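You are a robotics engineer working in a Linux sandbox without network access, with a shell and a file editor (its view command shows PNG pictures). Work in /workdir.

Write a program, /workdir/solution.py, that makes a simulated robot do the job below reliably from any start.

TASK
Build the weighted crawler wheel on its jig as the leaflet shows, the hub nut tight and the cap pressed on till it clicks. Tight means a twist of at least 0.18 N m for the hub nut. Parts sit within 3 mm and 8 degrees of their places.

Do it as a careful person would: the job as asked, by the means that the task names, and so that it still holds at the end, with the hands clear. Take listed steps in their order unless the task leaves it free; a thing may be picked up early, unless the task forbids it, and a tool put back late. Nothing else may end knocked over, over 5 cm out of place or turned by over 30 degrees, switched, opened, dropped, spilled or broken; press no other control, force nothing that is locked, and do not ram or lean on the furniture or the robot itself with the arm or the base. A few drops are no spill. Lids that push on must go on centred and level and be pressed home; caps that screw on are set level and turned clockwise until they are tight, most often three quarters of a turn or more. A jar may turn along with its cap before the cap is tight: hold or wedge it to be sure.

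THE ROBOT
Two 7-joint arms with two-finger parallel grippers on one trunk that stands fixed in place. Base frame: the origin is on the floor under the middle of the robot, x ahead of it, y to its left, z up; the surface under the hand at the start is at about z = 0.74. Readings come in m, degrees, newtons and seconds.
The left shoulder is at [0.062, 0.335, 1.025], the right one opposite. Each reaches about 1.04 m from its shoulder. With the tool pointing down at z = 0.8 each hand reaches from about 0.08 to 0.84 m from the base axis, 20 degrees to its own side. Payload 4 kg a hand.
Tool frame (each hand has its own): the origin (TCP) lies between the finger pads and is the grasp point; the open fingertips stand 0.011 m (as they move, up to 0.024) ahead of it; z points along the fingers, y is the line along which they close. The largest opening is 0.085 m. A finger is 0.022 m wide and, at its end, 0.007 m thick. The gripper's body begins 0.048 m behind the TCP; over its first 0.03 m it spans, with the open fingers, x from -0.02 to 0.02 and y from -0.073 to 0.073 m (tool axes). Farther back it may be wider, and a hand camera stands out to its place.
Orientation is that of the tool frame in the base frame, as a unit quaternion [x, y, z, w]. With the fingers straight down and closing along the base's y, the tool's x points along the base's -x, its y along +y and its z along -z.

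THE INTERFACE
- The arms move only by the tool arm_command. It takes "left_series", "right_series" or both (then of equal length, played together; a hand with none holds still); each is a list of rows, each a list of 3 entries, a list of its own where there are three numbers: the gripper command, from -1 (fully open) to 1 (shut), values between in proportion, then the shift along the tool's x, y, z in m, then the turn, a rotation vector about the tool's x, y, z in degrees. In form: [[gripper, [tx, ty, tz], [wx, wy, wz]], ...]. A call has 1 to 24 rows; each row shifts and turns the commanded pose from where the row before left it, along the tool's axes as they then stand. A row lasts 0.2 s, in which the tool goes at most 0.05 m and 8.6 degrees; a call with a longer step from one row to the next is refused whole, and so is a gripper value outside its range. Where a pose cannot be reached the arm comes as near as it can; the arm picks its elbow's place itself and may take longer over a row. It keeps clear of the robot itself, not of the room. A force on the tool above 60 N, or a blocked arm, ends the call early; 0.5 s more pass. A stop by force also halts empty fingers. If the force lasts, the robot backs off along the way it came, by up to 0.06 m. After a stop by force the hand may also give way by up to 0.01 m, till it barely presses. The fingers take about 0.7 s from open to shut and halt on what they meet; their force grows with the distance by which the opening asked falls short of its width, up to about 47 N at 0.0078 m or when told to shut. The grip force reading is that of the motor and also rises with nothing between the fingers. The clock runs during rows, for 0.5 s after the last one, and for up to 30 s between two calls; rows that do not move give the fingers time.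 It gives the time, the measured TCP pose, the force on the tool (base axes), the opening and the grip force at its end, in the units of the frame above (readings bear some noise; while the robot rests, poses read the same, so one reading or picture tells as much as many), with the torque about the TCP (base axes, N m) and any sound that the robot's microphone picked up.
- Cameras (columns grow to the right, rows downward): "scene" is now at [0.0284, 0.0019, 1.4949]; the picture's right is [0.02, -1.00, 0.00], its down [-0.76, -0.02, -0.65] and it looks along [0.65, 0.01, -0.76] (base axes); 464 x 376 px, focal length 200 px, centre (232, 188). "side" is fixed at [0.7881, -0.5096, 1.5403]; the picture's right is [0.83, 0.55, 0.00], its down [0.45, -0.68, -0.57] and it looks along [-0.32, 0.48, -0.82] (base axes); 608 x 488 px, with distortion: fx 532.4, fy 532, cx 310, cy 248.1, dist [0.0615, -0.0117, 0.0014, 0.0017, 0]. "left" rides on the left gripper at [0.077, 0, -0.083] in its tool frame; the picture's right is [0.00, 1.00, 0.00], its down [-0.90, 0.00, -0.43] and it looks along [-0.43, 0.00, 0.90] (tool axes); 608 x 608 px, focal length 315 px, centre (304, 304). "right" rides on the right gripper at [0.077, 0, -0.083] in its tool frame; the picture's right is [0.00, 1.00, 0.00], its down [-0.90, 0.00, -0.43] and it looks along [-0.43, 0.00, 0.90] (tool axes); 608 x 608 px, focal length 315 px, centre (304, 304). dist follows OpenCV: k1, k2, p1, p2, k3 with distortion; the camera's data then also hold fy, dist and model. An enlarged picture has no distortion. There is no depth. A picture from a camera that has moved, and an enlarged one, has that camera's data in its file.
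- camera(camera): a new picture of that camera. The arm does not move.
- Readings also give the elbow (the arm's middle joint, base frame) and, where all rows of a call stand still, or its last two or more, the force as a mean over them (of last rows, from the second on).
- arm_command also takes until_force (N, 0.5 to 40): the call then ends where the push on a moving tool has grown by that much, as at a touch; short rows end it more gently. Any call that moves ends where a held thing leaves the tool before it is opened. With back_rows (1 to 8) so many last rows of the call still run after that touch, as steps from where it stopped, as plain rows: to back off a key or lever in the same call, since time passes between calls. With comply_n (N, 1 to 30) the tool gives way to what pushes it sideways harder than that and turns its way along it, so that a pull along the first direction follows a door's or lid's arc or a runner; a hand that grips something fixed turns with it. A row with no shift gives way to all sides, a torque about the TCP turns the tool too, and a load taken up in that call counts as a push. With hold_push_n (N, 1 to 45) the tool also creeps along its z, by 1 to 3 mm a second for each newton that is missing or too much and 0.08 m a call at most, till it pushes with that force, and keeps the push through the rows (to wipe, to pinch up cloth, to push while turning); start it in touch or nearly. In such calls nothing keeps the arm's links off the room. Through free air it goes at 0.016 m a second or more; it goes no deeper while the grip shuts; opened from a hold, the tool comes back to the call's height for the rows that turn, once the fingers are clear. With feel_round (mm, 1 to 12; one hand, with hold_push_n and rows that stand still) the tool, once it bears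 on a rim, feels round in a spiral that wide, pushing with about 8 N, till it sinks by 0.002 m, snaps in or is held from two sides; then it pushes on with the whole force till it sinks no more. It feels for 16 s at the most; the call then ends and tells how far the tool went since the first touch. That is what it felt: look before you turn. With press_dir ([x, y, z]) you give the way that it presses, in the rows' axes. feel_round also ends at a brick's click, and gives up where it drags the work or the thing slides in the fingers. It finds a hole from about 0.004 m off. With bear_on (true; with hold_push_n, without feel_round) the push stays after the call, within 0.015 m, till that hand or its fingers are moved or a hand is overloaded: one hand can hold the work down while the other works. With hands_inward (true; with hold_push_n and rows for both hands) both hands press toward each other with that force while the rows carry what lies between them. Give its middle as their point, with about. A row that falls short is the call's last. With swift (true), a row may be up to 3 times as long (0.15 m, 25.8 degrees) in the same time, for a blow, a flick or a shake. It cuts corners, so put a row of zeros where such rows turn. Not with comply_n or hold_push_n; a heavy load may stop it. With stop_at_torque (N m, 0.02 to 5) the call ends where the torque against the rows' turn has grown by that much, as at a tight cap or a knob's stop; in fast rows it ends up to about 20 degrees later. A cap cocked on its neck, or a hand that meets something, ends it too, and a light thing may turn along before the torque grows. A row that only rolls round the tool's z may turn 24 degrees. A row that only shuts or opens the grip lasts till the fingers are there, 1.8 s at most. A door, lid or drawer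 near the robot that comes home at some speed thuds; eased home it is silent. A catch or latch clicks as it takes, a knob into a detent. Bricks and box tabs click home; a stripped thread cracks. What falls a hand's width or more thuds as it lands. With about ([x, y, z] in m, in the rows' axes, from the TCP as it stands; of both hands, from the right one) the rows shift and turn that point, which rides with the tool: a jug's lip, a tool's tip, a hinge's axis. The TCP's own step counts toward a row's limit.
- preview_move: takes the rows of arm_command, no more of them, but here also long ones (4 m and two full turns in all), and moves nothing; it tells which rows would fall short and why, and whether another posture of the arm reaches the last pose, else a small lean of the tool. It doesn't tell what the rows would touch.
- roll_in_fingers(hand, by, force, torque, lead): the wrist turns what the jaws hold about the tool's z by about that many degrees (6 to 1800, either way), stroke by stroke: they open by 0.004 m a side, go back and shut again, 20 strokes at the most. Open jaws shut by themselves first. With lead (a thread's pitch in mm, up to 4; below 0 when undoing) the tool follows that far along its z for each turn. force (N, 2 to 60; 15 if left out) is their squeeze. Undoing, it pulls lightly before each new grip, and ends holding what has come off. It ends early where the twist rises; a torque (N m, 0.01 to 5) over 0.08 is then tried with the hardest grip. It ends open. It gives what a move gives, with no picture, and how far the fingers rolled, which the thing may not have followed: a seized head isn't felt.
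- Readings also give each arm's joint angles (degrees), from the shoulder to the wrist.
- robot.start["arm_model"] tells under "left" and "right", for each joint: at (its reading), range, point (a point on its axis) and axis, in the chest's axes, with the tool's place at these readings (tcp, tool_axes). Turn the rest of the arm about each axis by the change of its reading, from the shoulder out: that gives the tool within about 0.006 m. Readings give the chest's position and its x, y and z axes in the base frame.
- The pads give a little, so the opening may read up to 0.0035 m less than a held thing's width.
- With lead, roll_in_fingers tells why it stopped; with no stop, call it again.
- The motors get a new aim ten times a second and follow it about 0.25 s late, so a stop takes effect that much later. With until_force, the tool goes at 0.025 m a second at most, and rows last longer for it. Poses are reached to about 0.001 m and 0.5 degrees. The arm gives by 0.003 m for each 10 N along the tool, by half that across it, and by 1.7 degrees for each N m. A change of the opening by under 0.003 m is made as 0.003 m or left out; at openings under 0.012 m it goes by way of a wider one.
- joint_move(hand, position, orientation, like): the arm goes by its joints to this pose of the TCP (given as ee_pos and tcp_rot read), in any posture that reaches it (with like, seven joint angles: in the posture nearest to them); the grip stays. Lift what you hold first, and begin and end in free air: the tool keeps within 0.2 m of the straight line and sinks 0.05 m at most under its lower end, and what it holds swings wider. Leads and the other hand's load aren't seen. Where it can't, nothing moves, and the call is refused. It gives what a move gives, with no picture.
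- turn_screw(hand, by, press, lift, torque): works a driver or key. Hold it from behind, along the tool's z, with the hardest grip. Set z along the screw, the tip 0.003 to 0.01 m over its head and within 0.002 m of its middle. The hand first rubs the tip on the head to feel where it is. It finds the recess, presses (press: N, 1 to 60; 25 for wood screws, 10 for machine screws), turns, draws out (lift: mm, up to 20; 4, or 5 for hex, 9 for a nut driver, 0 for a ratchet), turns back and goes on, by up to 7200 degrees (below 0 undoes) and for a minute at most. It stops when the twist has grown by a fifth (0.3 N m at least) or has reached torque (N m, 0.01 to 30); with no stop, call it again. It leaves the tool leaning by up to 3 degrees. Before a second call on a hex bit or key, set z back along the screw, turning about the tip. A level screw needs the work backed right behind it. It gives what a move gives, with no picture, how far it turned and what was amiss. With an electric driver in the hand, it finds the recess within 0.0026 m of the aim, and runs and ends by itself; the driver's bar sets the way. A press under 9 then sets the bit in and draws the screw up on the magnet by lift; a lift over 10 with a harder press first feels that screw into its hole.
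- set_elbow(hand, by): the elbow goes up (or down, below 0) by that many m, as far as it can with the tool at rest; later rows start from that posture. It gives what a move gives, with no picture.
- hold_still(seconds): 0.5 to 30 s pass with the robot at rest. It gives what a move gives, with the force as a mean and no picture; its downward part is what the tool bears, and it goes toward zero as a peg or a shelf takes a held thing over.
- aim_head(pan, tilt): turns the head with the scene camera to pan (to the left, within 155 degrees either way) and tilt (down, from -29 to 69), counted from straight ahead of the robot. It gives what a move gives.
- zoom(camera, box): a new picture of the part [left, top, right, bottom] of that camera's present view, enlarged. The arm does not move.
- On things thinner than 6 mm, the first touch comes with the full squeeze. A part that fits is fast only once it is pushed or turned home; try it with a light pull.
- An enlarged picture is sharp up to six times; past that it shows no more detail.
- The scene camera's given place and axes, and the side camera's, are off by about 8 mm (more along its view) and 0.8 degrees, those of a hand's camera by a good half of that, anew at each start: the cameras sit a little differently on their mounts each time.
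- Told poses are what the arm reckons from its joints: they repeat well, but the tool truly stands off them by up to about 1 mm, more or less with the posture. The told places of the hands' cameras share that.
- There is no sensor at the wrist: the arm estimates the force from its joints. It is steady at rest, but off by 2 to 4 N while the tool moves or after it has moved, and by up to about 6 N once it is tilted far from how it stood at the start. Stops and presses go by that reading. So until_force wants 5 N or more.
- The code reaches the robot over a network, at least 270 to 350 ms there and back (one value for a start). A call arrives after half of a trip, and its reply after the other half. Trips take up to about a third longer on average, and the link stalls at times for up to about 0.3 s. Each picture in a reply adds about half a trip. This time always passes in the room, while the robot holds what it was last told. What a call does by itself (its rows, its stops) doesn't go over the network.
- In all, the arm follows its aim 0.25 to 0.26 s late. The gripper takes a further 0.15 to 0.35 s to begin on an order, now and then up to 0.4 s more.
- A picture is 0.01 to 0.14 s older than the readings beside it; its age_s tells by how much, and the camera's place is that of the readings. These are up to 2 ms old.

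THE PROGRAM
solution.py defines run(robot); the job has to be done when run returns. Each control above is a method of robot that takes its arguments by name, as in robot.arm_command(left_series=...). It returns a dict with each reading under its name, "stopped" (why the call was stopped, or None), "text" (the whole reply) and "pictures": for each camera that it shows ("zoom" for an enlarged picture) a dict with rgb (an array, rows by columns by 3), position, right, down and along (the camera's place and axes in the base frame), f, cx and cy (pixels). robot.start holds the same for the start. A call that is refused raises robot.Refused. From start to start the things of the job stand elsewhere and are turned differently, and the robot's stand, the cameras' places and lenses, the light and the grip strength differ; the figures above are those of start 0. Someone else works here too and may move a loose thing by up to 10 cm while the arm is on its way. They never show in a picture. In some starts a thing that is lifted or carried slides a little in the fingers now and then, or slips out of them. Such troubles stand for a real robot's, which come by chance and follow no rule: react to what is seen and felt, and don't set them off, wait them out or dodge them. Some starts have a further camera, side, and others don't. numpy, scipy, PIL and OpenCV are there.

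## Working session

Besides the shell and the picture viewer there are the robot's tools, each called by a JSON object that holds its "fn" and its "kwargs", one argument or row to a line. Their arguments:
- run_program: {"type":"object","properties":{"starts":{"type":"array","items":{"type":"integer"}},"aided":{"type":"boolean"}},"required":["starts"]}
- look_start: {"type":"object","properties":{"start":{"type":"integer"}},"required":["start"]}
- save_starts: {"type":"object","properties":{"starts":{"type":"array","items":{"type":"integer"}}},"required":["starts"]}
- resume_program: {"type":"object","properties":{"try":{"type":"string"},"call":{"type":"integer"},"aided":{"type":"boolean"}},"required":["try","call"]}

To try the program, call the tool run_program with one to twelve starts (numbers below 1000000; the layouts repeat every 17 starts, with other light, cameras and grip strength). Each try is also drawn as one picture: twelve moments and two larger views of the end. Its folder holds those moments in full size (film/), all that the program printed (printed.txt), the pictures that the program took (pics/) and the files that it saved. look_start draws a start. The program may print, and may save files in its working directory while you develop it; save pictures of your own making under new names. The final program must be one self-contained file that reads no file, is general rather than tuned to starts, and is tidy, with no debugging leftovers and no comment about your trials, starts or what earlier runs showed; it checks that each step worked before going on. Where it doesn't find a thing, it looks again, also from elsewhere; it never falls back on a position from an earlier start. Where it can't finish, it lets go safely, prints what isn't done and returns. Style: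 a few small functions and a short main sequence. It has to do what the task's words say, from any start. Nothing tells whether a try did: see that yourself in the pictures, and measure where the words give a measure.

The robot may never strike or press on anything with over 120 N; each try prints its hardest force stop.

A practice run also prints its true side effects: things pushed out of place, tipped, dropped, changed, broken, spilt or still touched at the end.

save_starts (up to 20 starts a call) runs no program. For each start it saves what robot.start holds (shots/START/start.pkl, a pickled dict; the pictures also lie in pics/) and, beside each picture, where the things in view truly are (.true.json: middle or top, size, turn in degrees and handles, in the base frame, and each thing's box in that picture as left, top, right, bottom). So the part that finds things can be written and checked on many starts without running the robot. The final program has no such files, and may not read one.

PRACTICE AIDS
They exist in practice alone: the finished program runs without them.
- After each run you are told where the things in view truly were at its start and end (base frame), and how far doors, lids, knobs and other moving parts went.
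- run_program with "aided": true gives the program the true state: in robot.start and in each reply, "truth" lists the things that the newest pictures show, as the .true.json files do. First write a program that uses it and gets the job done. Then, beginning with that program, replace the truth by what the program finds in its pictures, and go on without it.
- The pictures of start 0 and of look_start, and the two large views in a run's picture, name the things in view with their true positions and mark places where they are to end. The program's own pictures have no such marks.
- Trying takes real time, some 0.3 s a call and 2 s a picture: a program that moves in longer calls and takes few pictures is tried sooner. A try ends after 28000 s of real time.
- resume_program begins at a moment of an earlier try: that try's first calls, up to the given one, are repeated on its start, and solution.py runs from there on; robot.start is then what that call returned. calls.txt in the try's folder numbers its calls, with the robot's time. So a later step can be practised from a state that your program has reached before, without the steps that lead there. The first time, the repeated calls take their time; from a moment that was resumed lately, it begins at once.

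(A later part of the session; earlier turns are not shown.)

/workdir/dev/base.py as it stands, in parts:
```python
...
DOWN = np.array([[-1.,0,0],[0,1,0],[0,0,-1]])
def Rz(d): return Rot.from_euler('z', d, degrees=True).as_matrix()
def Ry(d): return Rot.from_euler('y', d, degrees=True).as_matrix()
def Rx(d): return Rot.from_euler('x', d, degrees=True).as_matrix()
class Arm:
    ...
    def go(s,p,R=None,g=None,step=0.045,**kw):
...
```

{"fn": "run_program", "kwargs": {
  "starts": [0],
  "aided": true
}}

```text
start 0: the program ran to its end; ended at 11 s after 7 calls; force stops 0; side effects: none; picture: runs/002_start0/film.png
truly, at the start (base frame, m): inner rim middle [0.485, -0.041, 0.778], turned 40.0 degrees; brass weight middle [0.57, -0.19, 0.757], turned 12.0 degrees; brass weight middle [0.743, 0.02, 0.746], turned 90.0 degrees; brass weight middle [0.656, -0.291, 0.757], turned 112.0 degrees; brass weight middle [0.699, -0.253, 0.757], turned -102.0 degrees; green lock ring middle [0.521, 0.146, 0.753], turned -52.0 degrees; crawler tyre middle [0.665, 0.11, 0.768], turned -90.0 degrees; outer rim middle [0.51, -0.151, 0.757], turned -180.0 degrees; hub washer middle [0.507, -0.284, 0.749], turned -23.0 degrees; hub nut middle [0.657, -0.171, 0.751], turned 147.0 degrees; hub cap middle [0.581, -0.122, 0.752], turned -97.0 degrees; folded club t-shirt middle [0.551, -0.428, 0.771], turned -89.0 degrees; folded club t-shirt middle [0.549, -0.436, 0.75], turned -91.0 degrees; wheel jig middle [0.615, -0.045, 0.755], turned -90.0 degrees; wheel kit board middle [0.615, -0.045, 0.745], turned -90.0 degrees; caddy middle [0.532, 0.317, 0.757], turned -90.0 degrees
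truly, at the end (base frame, m): inner rim middle [0.485, -0.041, 0.778], turned 40.0 degrees; brass weight middle [0.57, -0.19, 0.757], turned 12.0 degrees; brass weight middle [0.743, 0.02, 0.746], turned 90.0 degrees; brass weight middle [0.656, -0.291, 0.757], turned 112.0 degrees; brass weight middle [0.699, -0.253, 0.757], turned -102.0 degrees; green lock ring middle [0.521, 0.146, 0.753], turned -52.0 degrees; crawler tyre middle [0.665, 0.11, 0.768], turned -90.0 degrees; outer rim middle [0.51, -0.151, 0.757], turned -180.0 degrees; hub washer middle [0.507, -0.284, 0.749], turned -23.0 degrees; hub nut middle [0.657, -0.171, 0.751], turned 147.0 degrees; hub cap middle [0.581, -0.122, 0.752], turned -97.0 degrees; wheel jig middle [0.615, -0.045, 0.755], turned -90.0 degrees; wheel kit board middle [0.615, -0.045, 0.745], turned -90.0 degrees; caddy middle [0.532, 0.317, 0.757], turned -90.0 degrees; stopwatch middle [0.671, 0.337, 0.748], turned -82.0 degrees; wheel leaflet middle [0.912, -0.086, 0.873], turned -89.0 degrees
['Refused', '__class__', '__delattr__', '__dict__', '__dir__', '__doc__', '__eq__', '__firstlineno__', '__format__', '__ge__', '__getattr__', '__getattribute__', '__getstate__', '__gt__', '__hash__', '__init__', '__init_subclass__', '__le__', '__lt__', '__module__', '__ne__', '__new__', '__reduce__', '__reduce_ex__', '__repr__', '__setattr__', '__sizeof__', '__static_attributes__', '__str__', '__subclasshook__', '__weakref__', '_answer', '_n', 'start']
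left go [0.45 0.42 1.  ] -> [0.4492, 0.3893, 1.0041] [0.004, 1.0, 0.004, 0.001] stopped in row 8 (left hand): the arm was blocked (upper arm on something outside); the commanded pose is now the measured one [] 3.6
t: 3.6
left_ee_pos: [0.4492, 0.3893, 1.0041]
left_tcp_rot: [0.004, 1.0, 0.004, 0.001]
left_wrist_force: [0.3, 0.6, 0.3]
left_moment: [-0.11, 0.05, -0.12]
left_opening: 0.0853
left_finger_force: 0.1
left_joint angles: [-41.6, 19.4, -44.4, 97.2, 14.9, 69.3, 173.9]
left_elbow: [0.157, 0.425, 1.423]
right_ee_pos: [0.4526, -0.3007, 1.0439]
right_tcp_rot: [0.0, 1.0, 0.0, 0.0]
right_wrist_force: [-0.6, -1.9, -0.1]
right_moment: [0.28, -0.29, 0.2]
right_opening: 0.0853
right_finger_force: 0.1
right_joint angles: [-46.1, 37.3, -87.6, 91.3, 37.3, 87.5, 137.2]
right_elbow: [0.2249, -0.5179, 1.3629]
left joints allow a turn about the tool's z of: [50.0, -360.0]
the left upper arm leant on something, up to 47 N
chest position: [0.0001, 0.0, 1.0248]
chest axes: [[1.0, 0.0, 0.0], [0.0, 1.0, 0.0], [0.0, 0.0, 1.0]]
head pan, tilt: [1.3, 49.4]
stops so far: 1
stopped in row 8 (left hand): the arm was blocked (upper arm on something outside); the commanded pose is now the measured one
right go [ 0.45 -0.42  1.  ] -> [0.4495, -0.4195, 0.9995] [0.0, 1.0, 0.003, 0.0] None [] 5.0
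taken
4.64 times; it has an f, cx and cy of its own
right go [ 0.62  -0.045  1.02 ] -> [0.619, -0.0452, 1.0203] [0.001, 0.966, 0.0, 0.259] None [] 9.4
```

```bash
cd /workdir; ls -R runs/002_start0; cat runs/002_start0/calls.txt
```

```text
runs/002_start0:
calls.txt
film
film.png
pics
printed.txt
solution.py

runs/002_start0/film:
00_0s.png
01_0s.png
02_0s.png
03_5s.png
04_5s.png
05_5s.png
06_5s.png
07_5s.png
08_5s.png
09_11s.png
10_11s.png
11_11s.png

runs/002_start0/pics:
000_left.json
000_left.png
000_right.json
000_right.png
000_scene.json
000_scene.png
000_side.json
000_side.png
003_scene.json
003_scene.png
004_zoom.json
004_zoom.png
006_right.json
006_right.png
007_zoom.json
007_zoom.png
1 3.6 s arm_command
2 5.0 s arm_command
3 5.3 s camera
4 5.7 s zoom
5 9.4 s arm_command
6 9.8 s camera
7 10.2 s zoom
```

View /workdir/runs/002_start0/film.png

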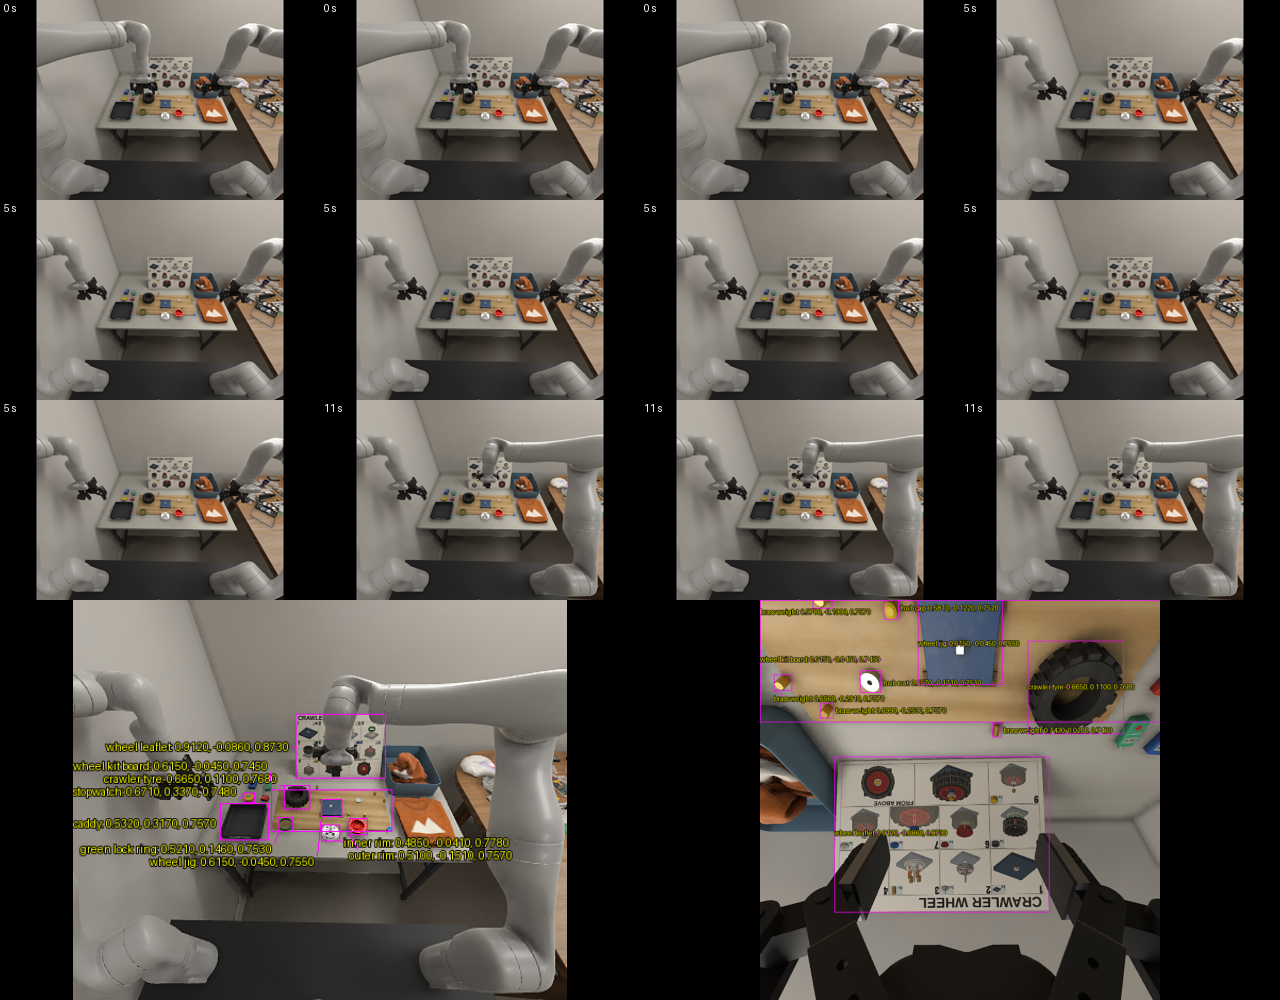

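```bash
cd /workdir; cat dev/base.py > solution.py; cat >> solution.py <<'E'
def run(robot):
    L,Rr=Arm(robot,'left'),Arm(robot,'right')
    L.go([0.35,0.25,1.05],DOWN)
    R=Ry(-50)@DOWN
    Rr.go([0.72,-0.085,1.0],R)
    r=robot.camera(camera='right')
    for b in ([100,80,310,290],[300,80,510,290],[100,240,310,450],[300,240,510,450]):
        robot.zoom(camera='right',box=b)
    Rr.go([0.55,-0.2,1.0],DOWN)
    for nm,p in dict(jig=[0.615,-0.045],inner=[0.485,-0.041],outer=[0.51,-0.151],ring=[0.521,0.146],tyre=[0.665,0.11],nut=[0.657,-0.171],cap=[0.581,-0.122],washer=[0.507,-0.284],w=[0.743,0.02]).items():
        if p[1]>0.1: L.go([0.28,0.3,1.1],DOWN)
        Rr.go([p[0]+0.0,p[1],0.85],DOWN)
        robot.camera(camera='right')
        h=60 if nm in('nut','cap','washer','w') else 130
        robot.zoom(camera='right',box=[304-h,290-h,304+h,290+h])
E
```

```text
(no output)
```

{"fn": "run_program", "kwargs": {
  "starts": [0],
  "aided": true
}}

```text
start 0: the program ran to its end; ended at 39 s after 37 calls; force stops 0; side effects: none; picture: runs/003_start0/film.png
truly, at the start (base frame, m): inner rim middle [0.485, -0.041, 0.778], turned 40.0 degrees; brass weight middle [0.57, -0.19, 0.757], turned 12.0 degrees; brass weight middle [0.743, 0.02, 0.746], turned 90.0 degrees; brass weight middle [0.656, -0.291, 0.757], turned 112.0 degrees; brass weight middle [0.699, -0.253, 0.757], turned -102.0 degrees; green lock ring middle [0.521, 0.146, 0.753], turned -52.0 degrees; crawler tyre middle [0.665, 0.11, 0.768], turned -90.0 degrees; outer rim middle [0.51, -0.151, 0.757], turned -180.0 degrees; hub washer middle [0.507, -0.284, 0.749], turned -23.0 degrees; hub nut middle [0.657, -0.171, 0.751], turned 147.0 degrees; hub cap middle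 [0.581, -0.122, 0.752], turned -97.0 degrees; folded club t-shirt middle [0.551, -0.428, 0.771], turned -89.0 degrees; folded club t-shirt middle [0.549, -0.436, 0.75], turned -91.0 degrees; wheel jig middle [0.615, -0.045, 0.755], turned -90.0 degrees; wheel kit board middle [0.615, -0.045, 0.745], turned -90.0 degrees; caddy middle [0.532, 0.317, 0.757], turned -90.0 degrees
truly, at the end (base frame, m): inner rim middle [0.485, -0.041, 0.778], turned 40.0 degrees; brass weight middle [0.57, -0.19, 0.757], turned 12.0 degrees; brass weight middle [0.743, 0.02, 0.746], turned 90.0 degrees; brass weight middle [0.656, -0.291, 0.757], turned 112.0 degrees; brass weight middle [0.699, -0.253, 0.757], turned -102.0 degrees; green lock ring middle [0.521, 0.146, 0.753], turned -52.0 degrees; crawler tyre middle [0.665, 0.11, 0.768], turned -90.0 degrees; outer rim middle [0.51, -0.151, 0.757], turned -180.0 degrees; hub washer middle [0.507, -0.284, 0.749], turned -23.0 degrees; hub nut middle [0.657, -0.171, 0.751], turned 147.0 degrees; hub cap middle [0.581, -0.122, 0.752], turned -97.0 degrees; wheel jig middle [0.615, -0.045, 0.755], turned -90.0 degrees; wheel kit board middle [0.615, -0.045, 0.745], turned -90.0 degrees; wheel leaflet middle [0.912, -0.086, 0.873], turned -89.0 degrees; transponder middle [0.665, 0.26, 0.748], turned -102.0 degrees; thermometer middle [0.749, 0.26, 0.749], turned -84.0 degrees
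left go [0.35 0.25 1.05] -> [0.349, 0.2506, 1.0503] [-0.001, 1.0, -0.001, 0.0] None [] 1.9
right go [ 0.72  -0.085  1.   ] -> [0.72, -0.0843, 0.9998] [0.002, 0.907, -0.002, 0.422] None [] 4.3
right go [ 0.55 -0.2   1.  ] -> [0.5505, -0.1989, 0.9999] [0.002, 1.0, -0.001, 0.0] None [] 8.9
right go [ 0.615 -0.045  0.85 ] -> [0.6149, -0.0448, 0.8494] [0.002, 1.0, -0.003, -0.002] None [] 10.9
right go [ 0.485 -0.041  0.85 ] -> [0.4853, -0.0413, 0.8503] [0.002, 1.0, -0.001, 0.001] None [] 13.4
right go [ 0.51  -0.151  0.85 ] -> [0.5093, -0.1507, 0.85] [0.001, 1.0, 0.001, 0.0] None [] 15.7
left go [0.28 0.3  1.1 ] -> [0.2792, 0.3003, 1.1001] [0.0, 1.0, -0.001, 0.001] None [] 18.1
right go [0.521 0.146 0.85 ] -> [0.5218, 0.1464, 0.85] [0.0, 1.0, -0.002, -0.001] None [] 20.2
left go [0.28 0.3  1.1 ] -> [0.2798, 0.3004, 1.0999] [0.0, 1.0, 0.0, 0.0] None [] 22.2
right go [0.665 0.11  0.85 ] -> [0.6284, 0.118, 0.8499] [-0.001, 1.0, 0.002, 0.001] None [] 24.1
right go [ 0.657 -0.171  0.85 ] -> [0.6201, -0.1632, 0.8491] [-0.002, 1.0, 0.004, 0.003] None [] 27.8
right go [ 0.581 -0.122  0.85 ] -> [0.5446, -0.1134, 0.8485] [-0.001, 1.0, 0.001, 0.004] None [] 30.1
right go [ 0.507 -0.284  0.85 ] -> [0.4709, -0.2753, 0.8481] [-0.001, 1.0, 0.003, 0.002] None [] 33.4
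right go [0.743 0.02  0.85 ] -> [0.6965, 0.0157, 0.8496] [-0.001, 1.0, 0.003, 0.003] None [] 38.3
```

```bash
cd /workdir; ls runs/003_start0/pics/*.png; cat > dev/mont.py <<'E'
import sys
from PIL import Image
out=sys.argv[1]; cols=int(sys.argv[2]); rot=int(sys.argv[3]); fs=sys.argv[4:]
ims=[Image.open(f).convert('RGB').rotate(rot) for f in fs]
w=max(i.width for i in ims); h=max(i.height for i in ims)
rows=(len(ims)+cols-1)//cols
W=Image.new('RGB',(w*cols,h*rows))
for k,i in enumerate(ims): W.paste(i,((k%cols)*w,(k//cols)*h))
if W.width>2000: W=W.resize((2000,int(W.height*2000/W.width)),Image.LANCZOS)
W.save(out); print(W.size)
E
P=runs/003_start0/pics; python3 dev/mont.py /tmp/m.png 2 180 $P/007_zoom.png $P/006_zoom.png $P/005_zoom.png $P/004_zoom.png
```

```text
runs/003_start0/pics/000_left.png
runs/003_start0/pics/000_right.png
runs/003_start0/pics/000_scene.png
runs/003_start0/pics/000_side.png
runs/003_start0/pics/003_right.png
runs/003_start0/pics/004_zoom.png
runs/003_start0/pics/006_zoom.png
runs/003_start0/pics/007_zoom.png
runs/003_start0/pics/008_zoom.png
runs/003_start0/pics/012_right.png
runs/003_start0/pics/013_zoom.png
runs/003_start0/pics/015_right.png
runs/003_start0/pics/016_zoom.png
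runs/003_start0/pics/018_right.png
runs/003_start0/pics/020_zoom.png
runs/003_start0/pics/023_right.png
runs/003_start0/pics/024_zoom.png
runs/003_start0/pics/028_right.png
runs/003_start0/pics/029_zoom.png
runs/003_start0/pics/032_right.png
runs/003_start0/pics/033_zoom.png
runs/003_start0/pics/035_right.png
runs/003_start0/pics/036_zoom.png
runs/003_start0/pics/039_right.png
runs/003_start0/pics/040_zoom.png
runs/003_start0/pics/042_right.png
runs/003_start0/pics/044_zoom.pngTraceback (most recent call last):
  File "/workdir/dev/mont.py", line 4, in <module>
    ims=[Image.open(f).convert('RGB').rotate(rot) for f in fs]
         ~~~~~~~~~~^^^
    fp = builtins.open(filename, "rb")
FileNotFoundError: [Errno 2] No such file or directory: 'runs/003_start0/pics/005_zoom.png'
```

View /tmp/m.png

```text
The path /tmp/m.png does not exist. Please provide a valid path.
```

```bash
cd /workdir; P=runs/003_start0/pics; python3 dev/mont.py /tmp/m.png 2 180 $P/008_zoom.png $P/007_zoom.png $P/006_zoom.png $P/004_zoom.png;  python3 dev/mont.py /tmp/m2.png 3 0 $P/013_zoom.png $P/016_zoom.png $P/020_zoom.png $P/024_zoom.png $P/028_right.png $P/032_right.png $P/035_right.png $P/039_right.png $P/012_right.png
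```

```text
(1216, 1216)
(1824, 1824)
```

View /tmp/m.png

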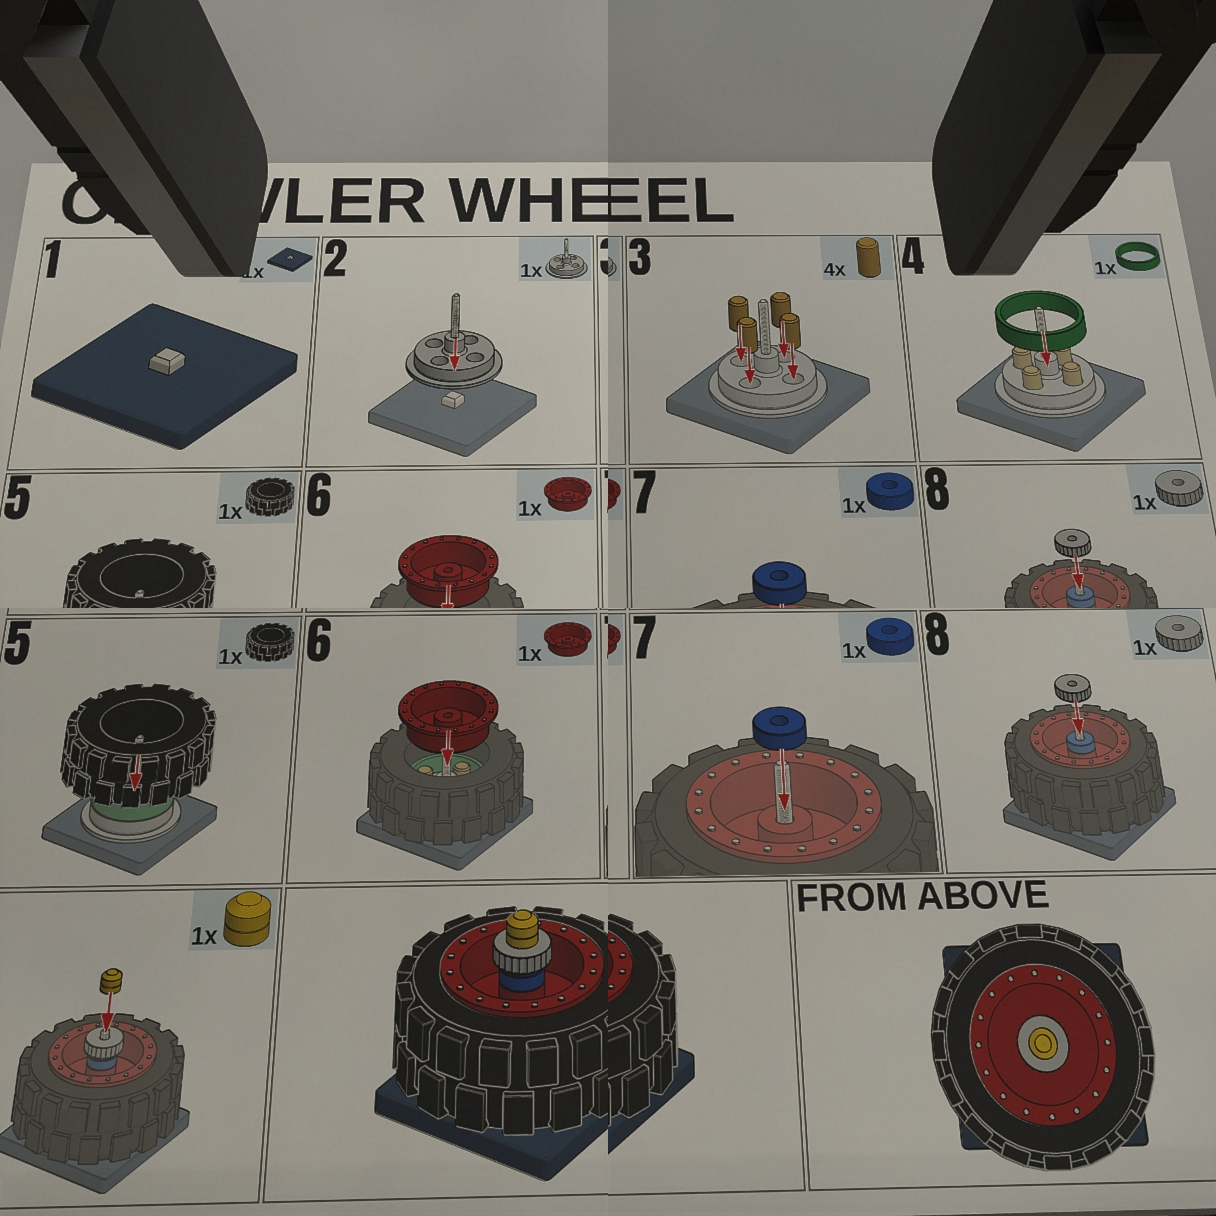

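View /tmp/m2.png

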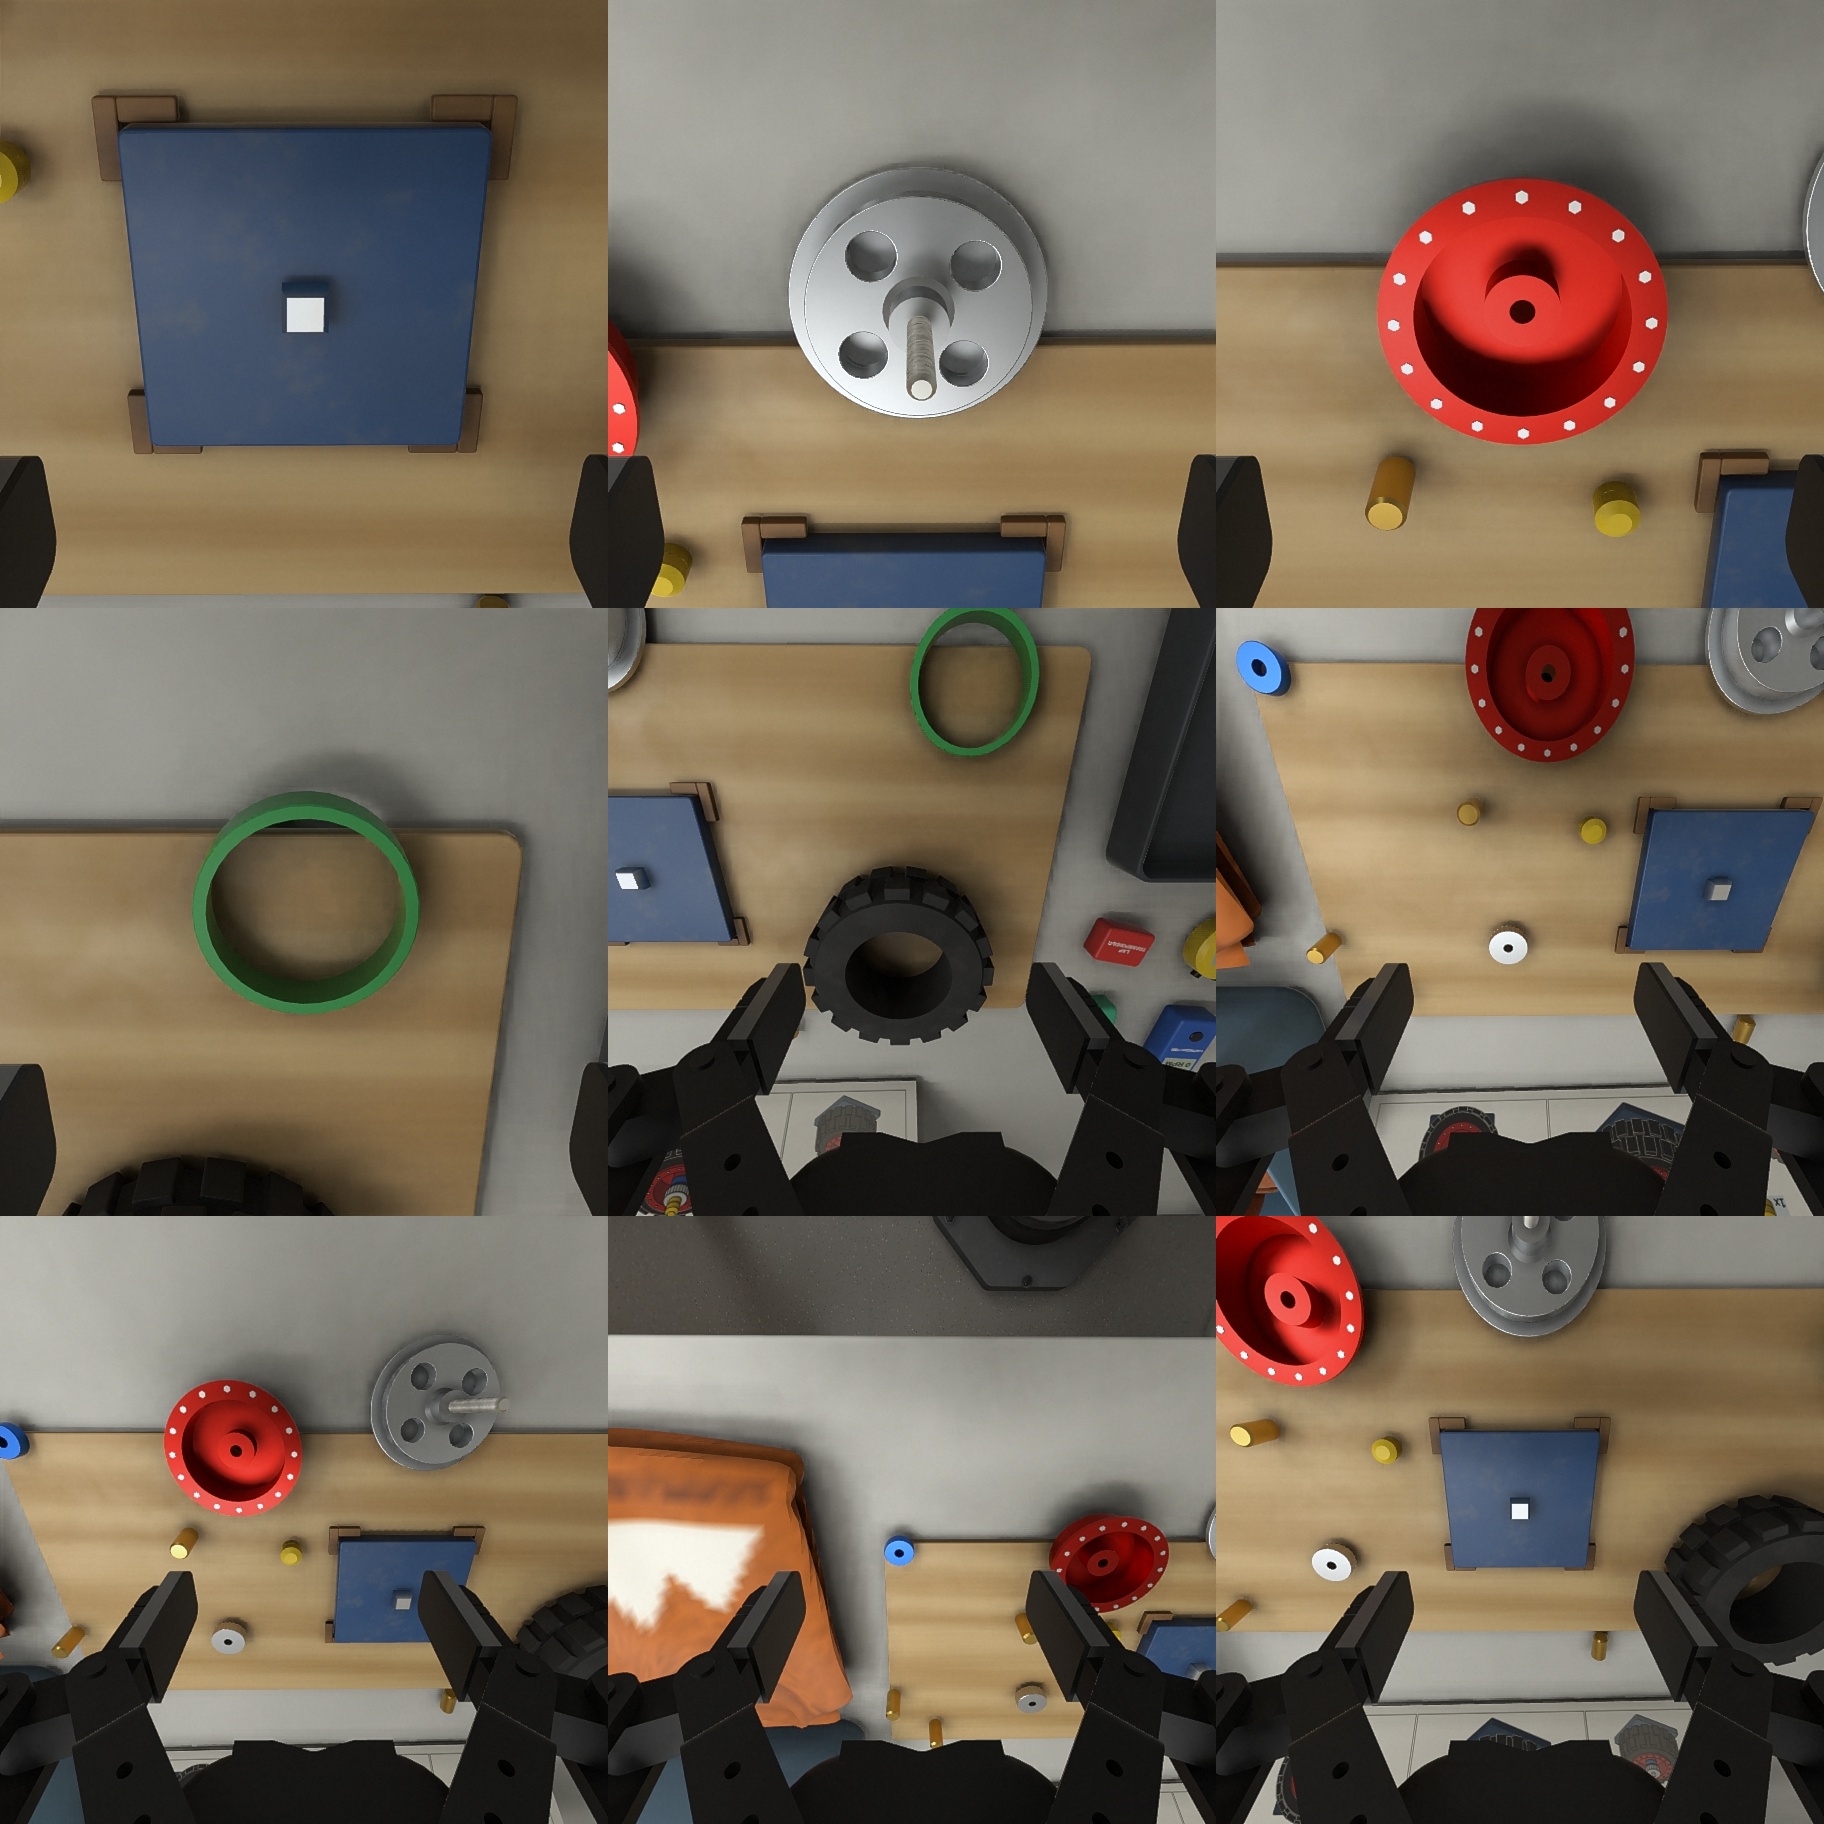

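```bash
cd /workdir; cat >> dev/base.py <<'E'
    def sync(s):
        s.p = np.array(s.r[s.name+'_ee_pos']); s.R = Rot.from_quat(s.r[s.name+'_tcp_rot']).as_matrix()
import pickle
LOG=[]
def proj(pic,X):
    d=np.array(X)-pic['position']; z=d@pic['along']
    return np.array([pic['cx']+pic['f']*(d@pic['right'])/z, pic['cy']+pic['f']*(d@pic['down'])/z]),z
def shot(arm,tag,X=None,rad=0.05):
    if X is None:
        r=arm.robot.camera(camera=arm.name); pic=r['pictures'][arm.name]
    else:
        c=arm.p+arm.R@[0.077,0,-0.083]
        pic=dict(position=c,right=arm.R@[0,1,0],down=arm.R@[-0.9026,0,-0.4305],along=arm.R@[-0.4305,0,0.9026],f=315,cx=304,cy=304)
        (u,v),z=proj(pic,X); h=int(max(51,rad*315/z)); u=int(np.clip(u,h,608-h)); v=int(np.clip(v,h,608-h))
        r=arm.robot.zoom(camera=arm.name,box=[u-h,v-h,u+h,v+h]); pic=r['pictures']['zoom']
    LOG.append(dict(tag=tag,hand=arm.name,pic=pic,r={k:v for k,v in arm.r.items() if k not in('pictures',)},keys=list(r),truth=r.get('truth')))
def dump(): pickle.dump(LOG,open('log.pkl','wb'))
E
cat dev/base.py > solution.py; cat >> solution.py <<'E'
def run(robot):
    L,Rr=Arm(robot,'left'),Arm(robot,'right')
    T={t['name']:np.array(t['centre']) for t in robot.start['truth']}
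    L.go([0.3,0.28,1.1],DOWN)
    X=T['outer rim']+[0,0,0.011]
    for A in (Rr,L):
        for yaw,tx,ty,h in [(0,0,0,0.09),(0,0,0,0.16),(45,0,0,0.09),(90,0,0,0.09),(-45,0,0,0.09),(-90,0,0,0.09),(0,20,0,0.1),(0,-20,0,0.1),(0,0,-25,0.1),(0,0,20,0.1)]:
            R=Rx(tx)@Ry(ty)@Rz(yaw)@DOWN
            A.go(X-R[:,2]*h,R)
            shot(A,'cal',X,0.06)
        A.go([0.44,-0.15,0.85],DOWN)
        for g in (-1,0,0.6,1,-1):
            A.go(A.p,g=g); A.go(A.p)
            shot(A,'grip')
            shot(A,'gripz',A.p+A.R@[0,0,0.01],0.055)
        if A is Rr: A.go([0.4,-0.4,1.05],DOWN)
    dump()
E
```

```text
(no output)
```

{"fn": "run_program", "kwargs": {
  "starts": [0],
  "aided": true
}}

```text
start 0: the program ran to its end; ended at 101 s after 84 calls; force stops 0; side effects: none; picture: runs/004_start0/film.png
truly, at the start (base frame, m): inner rim middle [0.485, -0.041, 0.778], turned 40.0 degrees; brass weight middle [0.57, -0.19, 0.757], turned 12.0 degrees; brass weight middle [0.743, 0.02, 0.746], turned 90.0 degrees; brass weight middle [0.656, -0.291, 0.757], turned 112.0 degrees; brass weight middle [0.699, -0.253, 0.757], turned -102.0 degrees; green lock ring middle [0.521, 0.146, 0.753], turned -52.0 degrees; crawler tyre middle [0.665, 0.11, 0.768], turned -90.0 degrees; outer rim middle [0.51, -0.151, 0.757], turned -180.0 degrees; hub washer middle [0.507, -0.284, 0.749], turned -23.0 degrees; hub nut middle [0.657, -0.171, 0.751], turned 147.0 degrees; hub cap middle [0.581, -0.122, 0.752], turned -97.0 degrees; folded club t-shirt middle [0.551, -0.428, 0.771], turned -89.0 degrees; folded club t-shirt middle [0.549, -0.436, 0.75], turned -91.0 degrees; wheel jig middle [0.615, -0.045, 0.755], turned -90.0 degrees; wheel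 kit board middle [0.615, -0.045, 0.745], turned -90.0 degrees; caddy middle [0.532, 0.317, 0.757], turned -90.0 degrees
truly, at the end (base frame, m): inner rim middle [0.485, -0.041, 0.778], turned 40.0 degrees; brass weight middle [0.57, -0.19, 0.757], turned 12.0 degrees; brass weight middle [0.743, 0.02, 0.746], turned 90.0 degrees; brass weight middle [0.656, -0.291, 0.757], turned 112.0 degrees; brass weight middle [0.699, -0.253, 0.757], turned -102.0 degrees; green lock ring middle [0.521, 0.146, 0.753], turned -52.0 degrees; crawler tyre middle [0.665, 0.11, 0.768], turned -90.0 degrees; outer rim middle [0.51, -0.151, 0.757], turned -180.0 degrees; hub washer middle [0.507, -0.284, 0.749], turned -23.0 degrees; hub nut middle [0.657, -0.171, 0.751], turned 147.0 degrees; hub cap middle [0.581, -0.122, 0.752], turned -97.0 degrees; wheel jig middle [0.615, -0.045, 0.755], turned -90.0 degrees; wheel kit board middle [0.615, -0.045, 0.745], turned -90.0 degrees; folded club t-shirt middle [0.551, -0.428, 0.771], turned -89.0 degrees; folded club t-shirt middle [0.549, -0.436, 0.75], turned -91.0 degrees; transponder middle [0.665, 0.26, 0.748], turned -102.0 degrees
] 42.7
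right go [ 0.44 -0.15  0.85] -> [0.442, -0.1338, 0.8498] [0.113, 0.994, 0.0, 0.0] None [] 43.7
right go [ 0.44 -0.15  0.85] -> [0.442, -0.1338, 0.8498] [0.113, 0.994, 0.0, 0.0] None [] 46.4
right go [ 0.44 -0.15  0.85] -> [0.442, -0.1338, 0.8498] [0.113, 0.994, 0.0, 0.0] None [] 47.4
right go [ 0.4  -0.4   1.05] -> [0.3461, -0.3687, 1.0493] [0.113, 0.994, 0.003, 0.001] None [] 50.8
left go [ 0.51  -0.151  0.858] -> [0.5105, -0.1498, 0.8587] [0.0, 1.0, 0.0, 0.0] None [] 54.7
left go [ 0.51  -0.151  0.928] -> [0.5101, -0.1509, 0.9271] [0.0, 1.0, 0.001, 0.0] None [] 57.1
left go [ 0.51  -0.151  0.858] -> [0.5098, -0.1505, 0.8573] [-0.384, 0.923, 0.002, 0.0] None [] 59.6
left go [ 0.51  -0.151  0.858] -> [0.5098, -0.15, 0.856] [0.709, -0.705, -0.001, -0.001] None [] 62.0
left go [ 0.51  -0.151  0.858] -> [0.5098, -0.1507, 0.8571] [0.382, 0.924, -0.001, 0.0] None [] 66.7
left go [ 0.51  -0.151  0.858] -> [0.5098, -0.1507, 0.8566] [0.572, 0.821, 0.0, -0.001] None [] 69.7
left go [ 0.51   -0.1852  0.862 ] -> [0.5152, -0.1667, 0.8582] [0.156, 0.982, 0.103, -0.016] None [] 72.9
left go [ 0.51   -0.1168  0.862 ] -> [0.5357, -0.1009, 0.8482] [0.141, 0.958, -0.239, -0.07] None [] 75.9
left go [ 0.4677 -0.151   0.8586] -> [0.4842, -0.1216, 0.8528] [0.133, 0.971, -0.101, 0.173] None [] 78.1
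left go [ 0.5442 -0.151   0.862 ] -> [0.5422, -0.14, 0.8522] [0.156, 0.977, -0.055, -0.134] None [] 81.1
left go [ 0.44 -0.15  0.85] -> [0.4431, -0.1121, 0.8294] [0.146, 0.985, -0.081, 0.04] None [] 84.3
left go [ 0.44 -0.15  0.85] -> [0.4433, -0.1121, 0.8294] [0.146, 0.985, -0.08, 0.039] None [] 85.3
left go [ 0.44 -0.15  0.85] -> [0.4433, -0.1121, 0.8294] [0.146, 0.985, -0.08, 0.039] None [] 86.3
left go [ 0.44 -0.15  0.85] -> [0.4432, -0.1121, 0.8294] [0.146, 0.985, -0.08, 0.039] None [] 88.8
left go [ 0.44 -0.15  0.85] -> [0.4433, -0.1121, 0.8294] [0.146, 0.985, -0.08, 0.039] None [] 89.8
left go [ 0.44 -0.15  0.85] -> [0.4432, -0.1121, 0.8294] [0.146, 0.985, -0.08, 0.039] None [] 92.2
left go [ 0.44 -0.15  0.85] -> [0.4432, -0.1121, 0.8294] [0.146, 0.985, -0.08, 0.039] None [] 93.2
left go [ 0.44 -0.15  0.85] -> [0.4433, -0.1121, 0.8294] [0.146, 0.985, -0.08, 0.039] None [] 95.7
left go [ 0.44 -0.15  0.85] -> [0.4433, -0.1121, 0.8294] [0.146, 0.985, -0.08, 0.039] None [] 96.7
left go [ 0.44 -0.15  0.85] -> [0.4432, -0.1121, 0.8294] [0.146, 0.985, -0.08, 0.039] None [] 99.4
left go [ 0.44 -0.15  0.85] -> [0.4432, -0.1121, 0.8294] [0.146, 0.985, -0.08, 0.039] None [] 100.4
```

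```bash
cd /workdir; head -12 runs/004_start0/printed.txt; ls runs/004_start0; python3 - <<'E'
import pickle,numpy as np
from PIL import Image
L=pickle.load(open('runs/004_start0/log.pkl','rb'))
for e in L:
    if e['tag']=='cal': print(e['hand'],e['r'][e['hand']+'_joint angles'],e['r'][e['hand']+'_elbow'],[v for k,v in e['r'].items() if 'allow' in k])
print(L[5]['r']['text']); print(L[5]['keys'], {k:v for k,v in L[5]['pic'].items() if k!='rgb'})
print([e['r']['right_opening'] for e in L if e['tag']=='grip'])
ims=[e['pic']['rgb'] for e in L if e['tag']=='grip' and e['hand']=='right'][:3]+[e['pic']['rgb'] for e in L if e['tag']=='gripz' and e['hand']=='right'][:3]
W=np.vstack([np.hstack(ims[:3]),np.hstack(ims[3:])])
Image.fromarray(((W/255.)**0.6*255).astype('uint8')).save('/tmp/m.png')
E
```

```text
left go [0.3  0.28 1.1 ] -> [0.3001, 0.2799, 1.1001] [0.0, 1.0, 0.0, 0.0] None [] 2.6
right go [ 0.51  -0.151  0.858] -> [0.5099, -0.1508, 0.8574] [0.0, 1.0, -0.002, -0.001] None [] 4.7
right go [ 0.51  -0.151  0.928] -> [0.5103, -0.1509, 0.928] [0.0, 1.0, 0.001, 0.001] None [] 6.5
right go [ 0.51  -0.151  0.858] -> [0.5093, -0.1508, 0.8572] [-0.384, 0.923, 0.001, -0.002] None [] 8.9
right go [ 0.51  -0.151  0.858] -> [0.5098, -0.1513, 0.8574] [-0.62, 0.784, 0.0, 0.0] None [] 11.8
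right go [ 0.51  -0.151  0.858] -> [0.5104, -0.1508, 0.8578] [0.487, 0.873, 0.0, 0.001] None [] 16.4
right go [ 0.51  -0.151  0.858] -> [0.5104, -0.1509, 0.8577] [0.784, 0.62, -0.002, 0.002] None [] 18.9
right go [ 0.51   -0.1852  0.862 ] -> [0.502, -0.1846, 0.8616] [0.111, 0.978, 0.174, 0.022] None [] 22.5
right go [ 0.51   -0.1168  0.862 ] -> [0.5178, -0.1181, 0.8618] [0.114, 0.978, -0.174, -0.022] None [] 24.8
right go [ 0.4677 -0.151   0.8586] -> [0.4691, -0.1412, 0.8586] [0.11, 0.97, -0.024, 0.215] None [] 26.9
right go [ 0.5442 -0.151   0.862 ] -> [0.5432, -0.1579, 0.8614] [0.113, 0.978, 0.022, -0.176] None [] 29.4
right go [ 0.44 -0.15  0.85] -> [0.4417, -0.1341, 0.8494] [0.113, 0.994, 0.0, 0.003] None [] 31.3
calls.txt
film
film.png
log.pkl
pics
printed.txt
solution.py
right [-13.5, 54.2, -65.9, 92.9, 52.5, 69.1, 115.7] [0.387, -0.4182, 1.2761] [[360.0, -70.0]]
right [-14.8, 48.8, -69.8, 87.7, 46.6, 76.5, 120.1] [0.36, -0.419, 1.306] [[360.0, -70.0]]
right [-15.6, 59.7, -74.4, 92.8, 59.1, 75.2, 156.4] [0.4039, -0.4369, 1.2419] [[360.0, -20.0]]
right [-11.6, 90.8, -115.7, 93.2, 89.3, 115.7, 175.1] [0.4691, -0.4287, 1.0249] [[350.0, 0.0]]
right [-17.0, 69.5, -87.9, 93.1, 69.8, 86.9, 46.5] [0.4308, -0.455, 1.178] [[330.0, -130.0]]
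right [-16.5, 64.8, -81.5, 92.8, 64.9, 81.4, 4.3] [0.4191, -0.448, 1.2099] [[280.0, -180.0]]
right [-36.4, 79.7, -101.0, 107.0, 75.5, 77.1, 94.7] [0.3851, -0.5851, 1.106] [[360.0, -80.0]]
right [3.9, 69.5, -76.5, 72.2, 67.6, 104.4, 94.4] [0.4517, -0.3142, 1.1781] [[350.0, -80.0]]
right [-9.4, 58.8, -81.5, 119.4, 87.9, 80.8, 58.1] [0.41, -0.399, 1.248] [[230.0, -110.0]]
right [-12.7, 77.2, -88.0, 64.4, 58.6, 101.9, 112.4] [0.456, -0.431, 1.1239] [[350.0, -70.0]]
left [39.8, 59.1, -20.2, 47.2, 17.9, 76.0, 125.0] [0.3398, 0.104, 1.2421] [[60.0, -330.0]]
left [40.8, 56.9, -20.7, 39.1, 17.3, 86.1, 126.3] [0.33, 0.1052, 1.2569] [[50.0, -320.0]]
left [42.5, 58.5, -12.4, 47.1, 11.0, 75.4, 82.9] [0.3279, 0.0918, 1.246] [[100.0, -280.0]]
left [45.5, 57.8, -3.8, 47.8, 3.5, 74.7, 41.2] [0.314, 0.0801, 1.2491] [[150.0, -240.0]]
left [37.0, 60.6, -29.2, 47.1, 25.7, 77.1, 166.5] [0.3549, 0.115, 1.2341] [[10.0, -360.0]]
left [27.8, 77.5, -87.7, 46.2, 79.4, 97.0, 175.3] [0.4278, 0.1489, 1.1221] [[0.0, -360.0]]
left [51.1, 80.1, -73.4, 1.1, 80.9, 108.9, 147.7] [0.327, 0.0141, 1.103] [[30.0, -320.0]]
left [2.9, 84.5, -95.8, 64.0, 66.3, 78.0, 130.3] [0.4781, 0.3211, 1.0709] [[40.0, -360.0]]
left [12.1, 68.6, -80.3, 91.2, 90.0, 70.4, 90.5] [0.4431, 0.2589, 1.1841] [[80.0, -270.0]]
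left [38.4, 81.2, -83.9, 1.6, 69.6, 108.2, 154.9] [0.3919, 0.081, 1.095] [[20.0, -330.0]]
t: 18.9
left_ee_pos: [0.3, 0.2799, 1.1001]
left_tcp_rot: [0.0, 1.0, 0.0, 0.0]
left_wrist_force: [0.3, -0.5, 0.4]
left_moment: [0.09, -0.07, -0.17]
left_opening: 0.0853
left_finger_force: 0.0
left_joint angles: [-3.5, -9.2, -12.1, 104.5, -1.9, 84.5, 171.7]
left_elbow: [-0.0081, 0.331, 1.44]
right_ee_pos: [0.5104, -0.1509, 0.8577]
right_tcp_rot: [0.784, 0.62, -0.002, 0.002]
right_wrist_force: [1.2, -1.5, 0.4]
right_moment: [0.12, 0.27, -0.07]
right_opening: 0.0853
right_finger_force: 0.1
right_joint angles: [-16.5, 64.8, -81.5, 92.8, 64.9, 81.4, 4.3]
right_elbow: [0.4191, -0.448, 1.2099]
right joints allow a turn about the tool's z of: [280.0, -180.0]
chest position: [-0.0, 0.0, 1.0248]
chest axes: [[1.0, 0.0, 0.0001], [0.0, 1.0, 0.0], [-0.0001, 0.0, 1.0]]
head pan, tilt: [1.3, 49.4]
['stopped', 'text', '3.07 times; it has an f, cx and cy of its own', 'truth', 'pictures'] {'position': array([ 0.5283, -0.0757,  0.9408]), 'right': array([ 9.736e-01, -2.280e-01,  2.000e-04]), 'down': array([-0.2055, -0.8774,  0.4334]), 'along': array([-0.0987, -0.422 , -0.9012]), 'f': 968.3, 'cx': 307.1, 'cy': 331.6, 'age_s': 0.087}
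[0.0853, 0.0424, 0.0173, 0.0, 0.0853, 0.0853, 0.0853, 0.0853, 0.0853, 0.0853]
```

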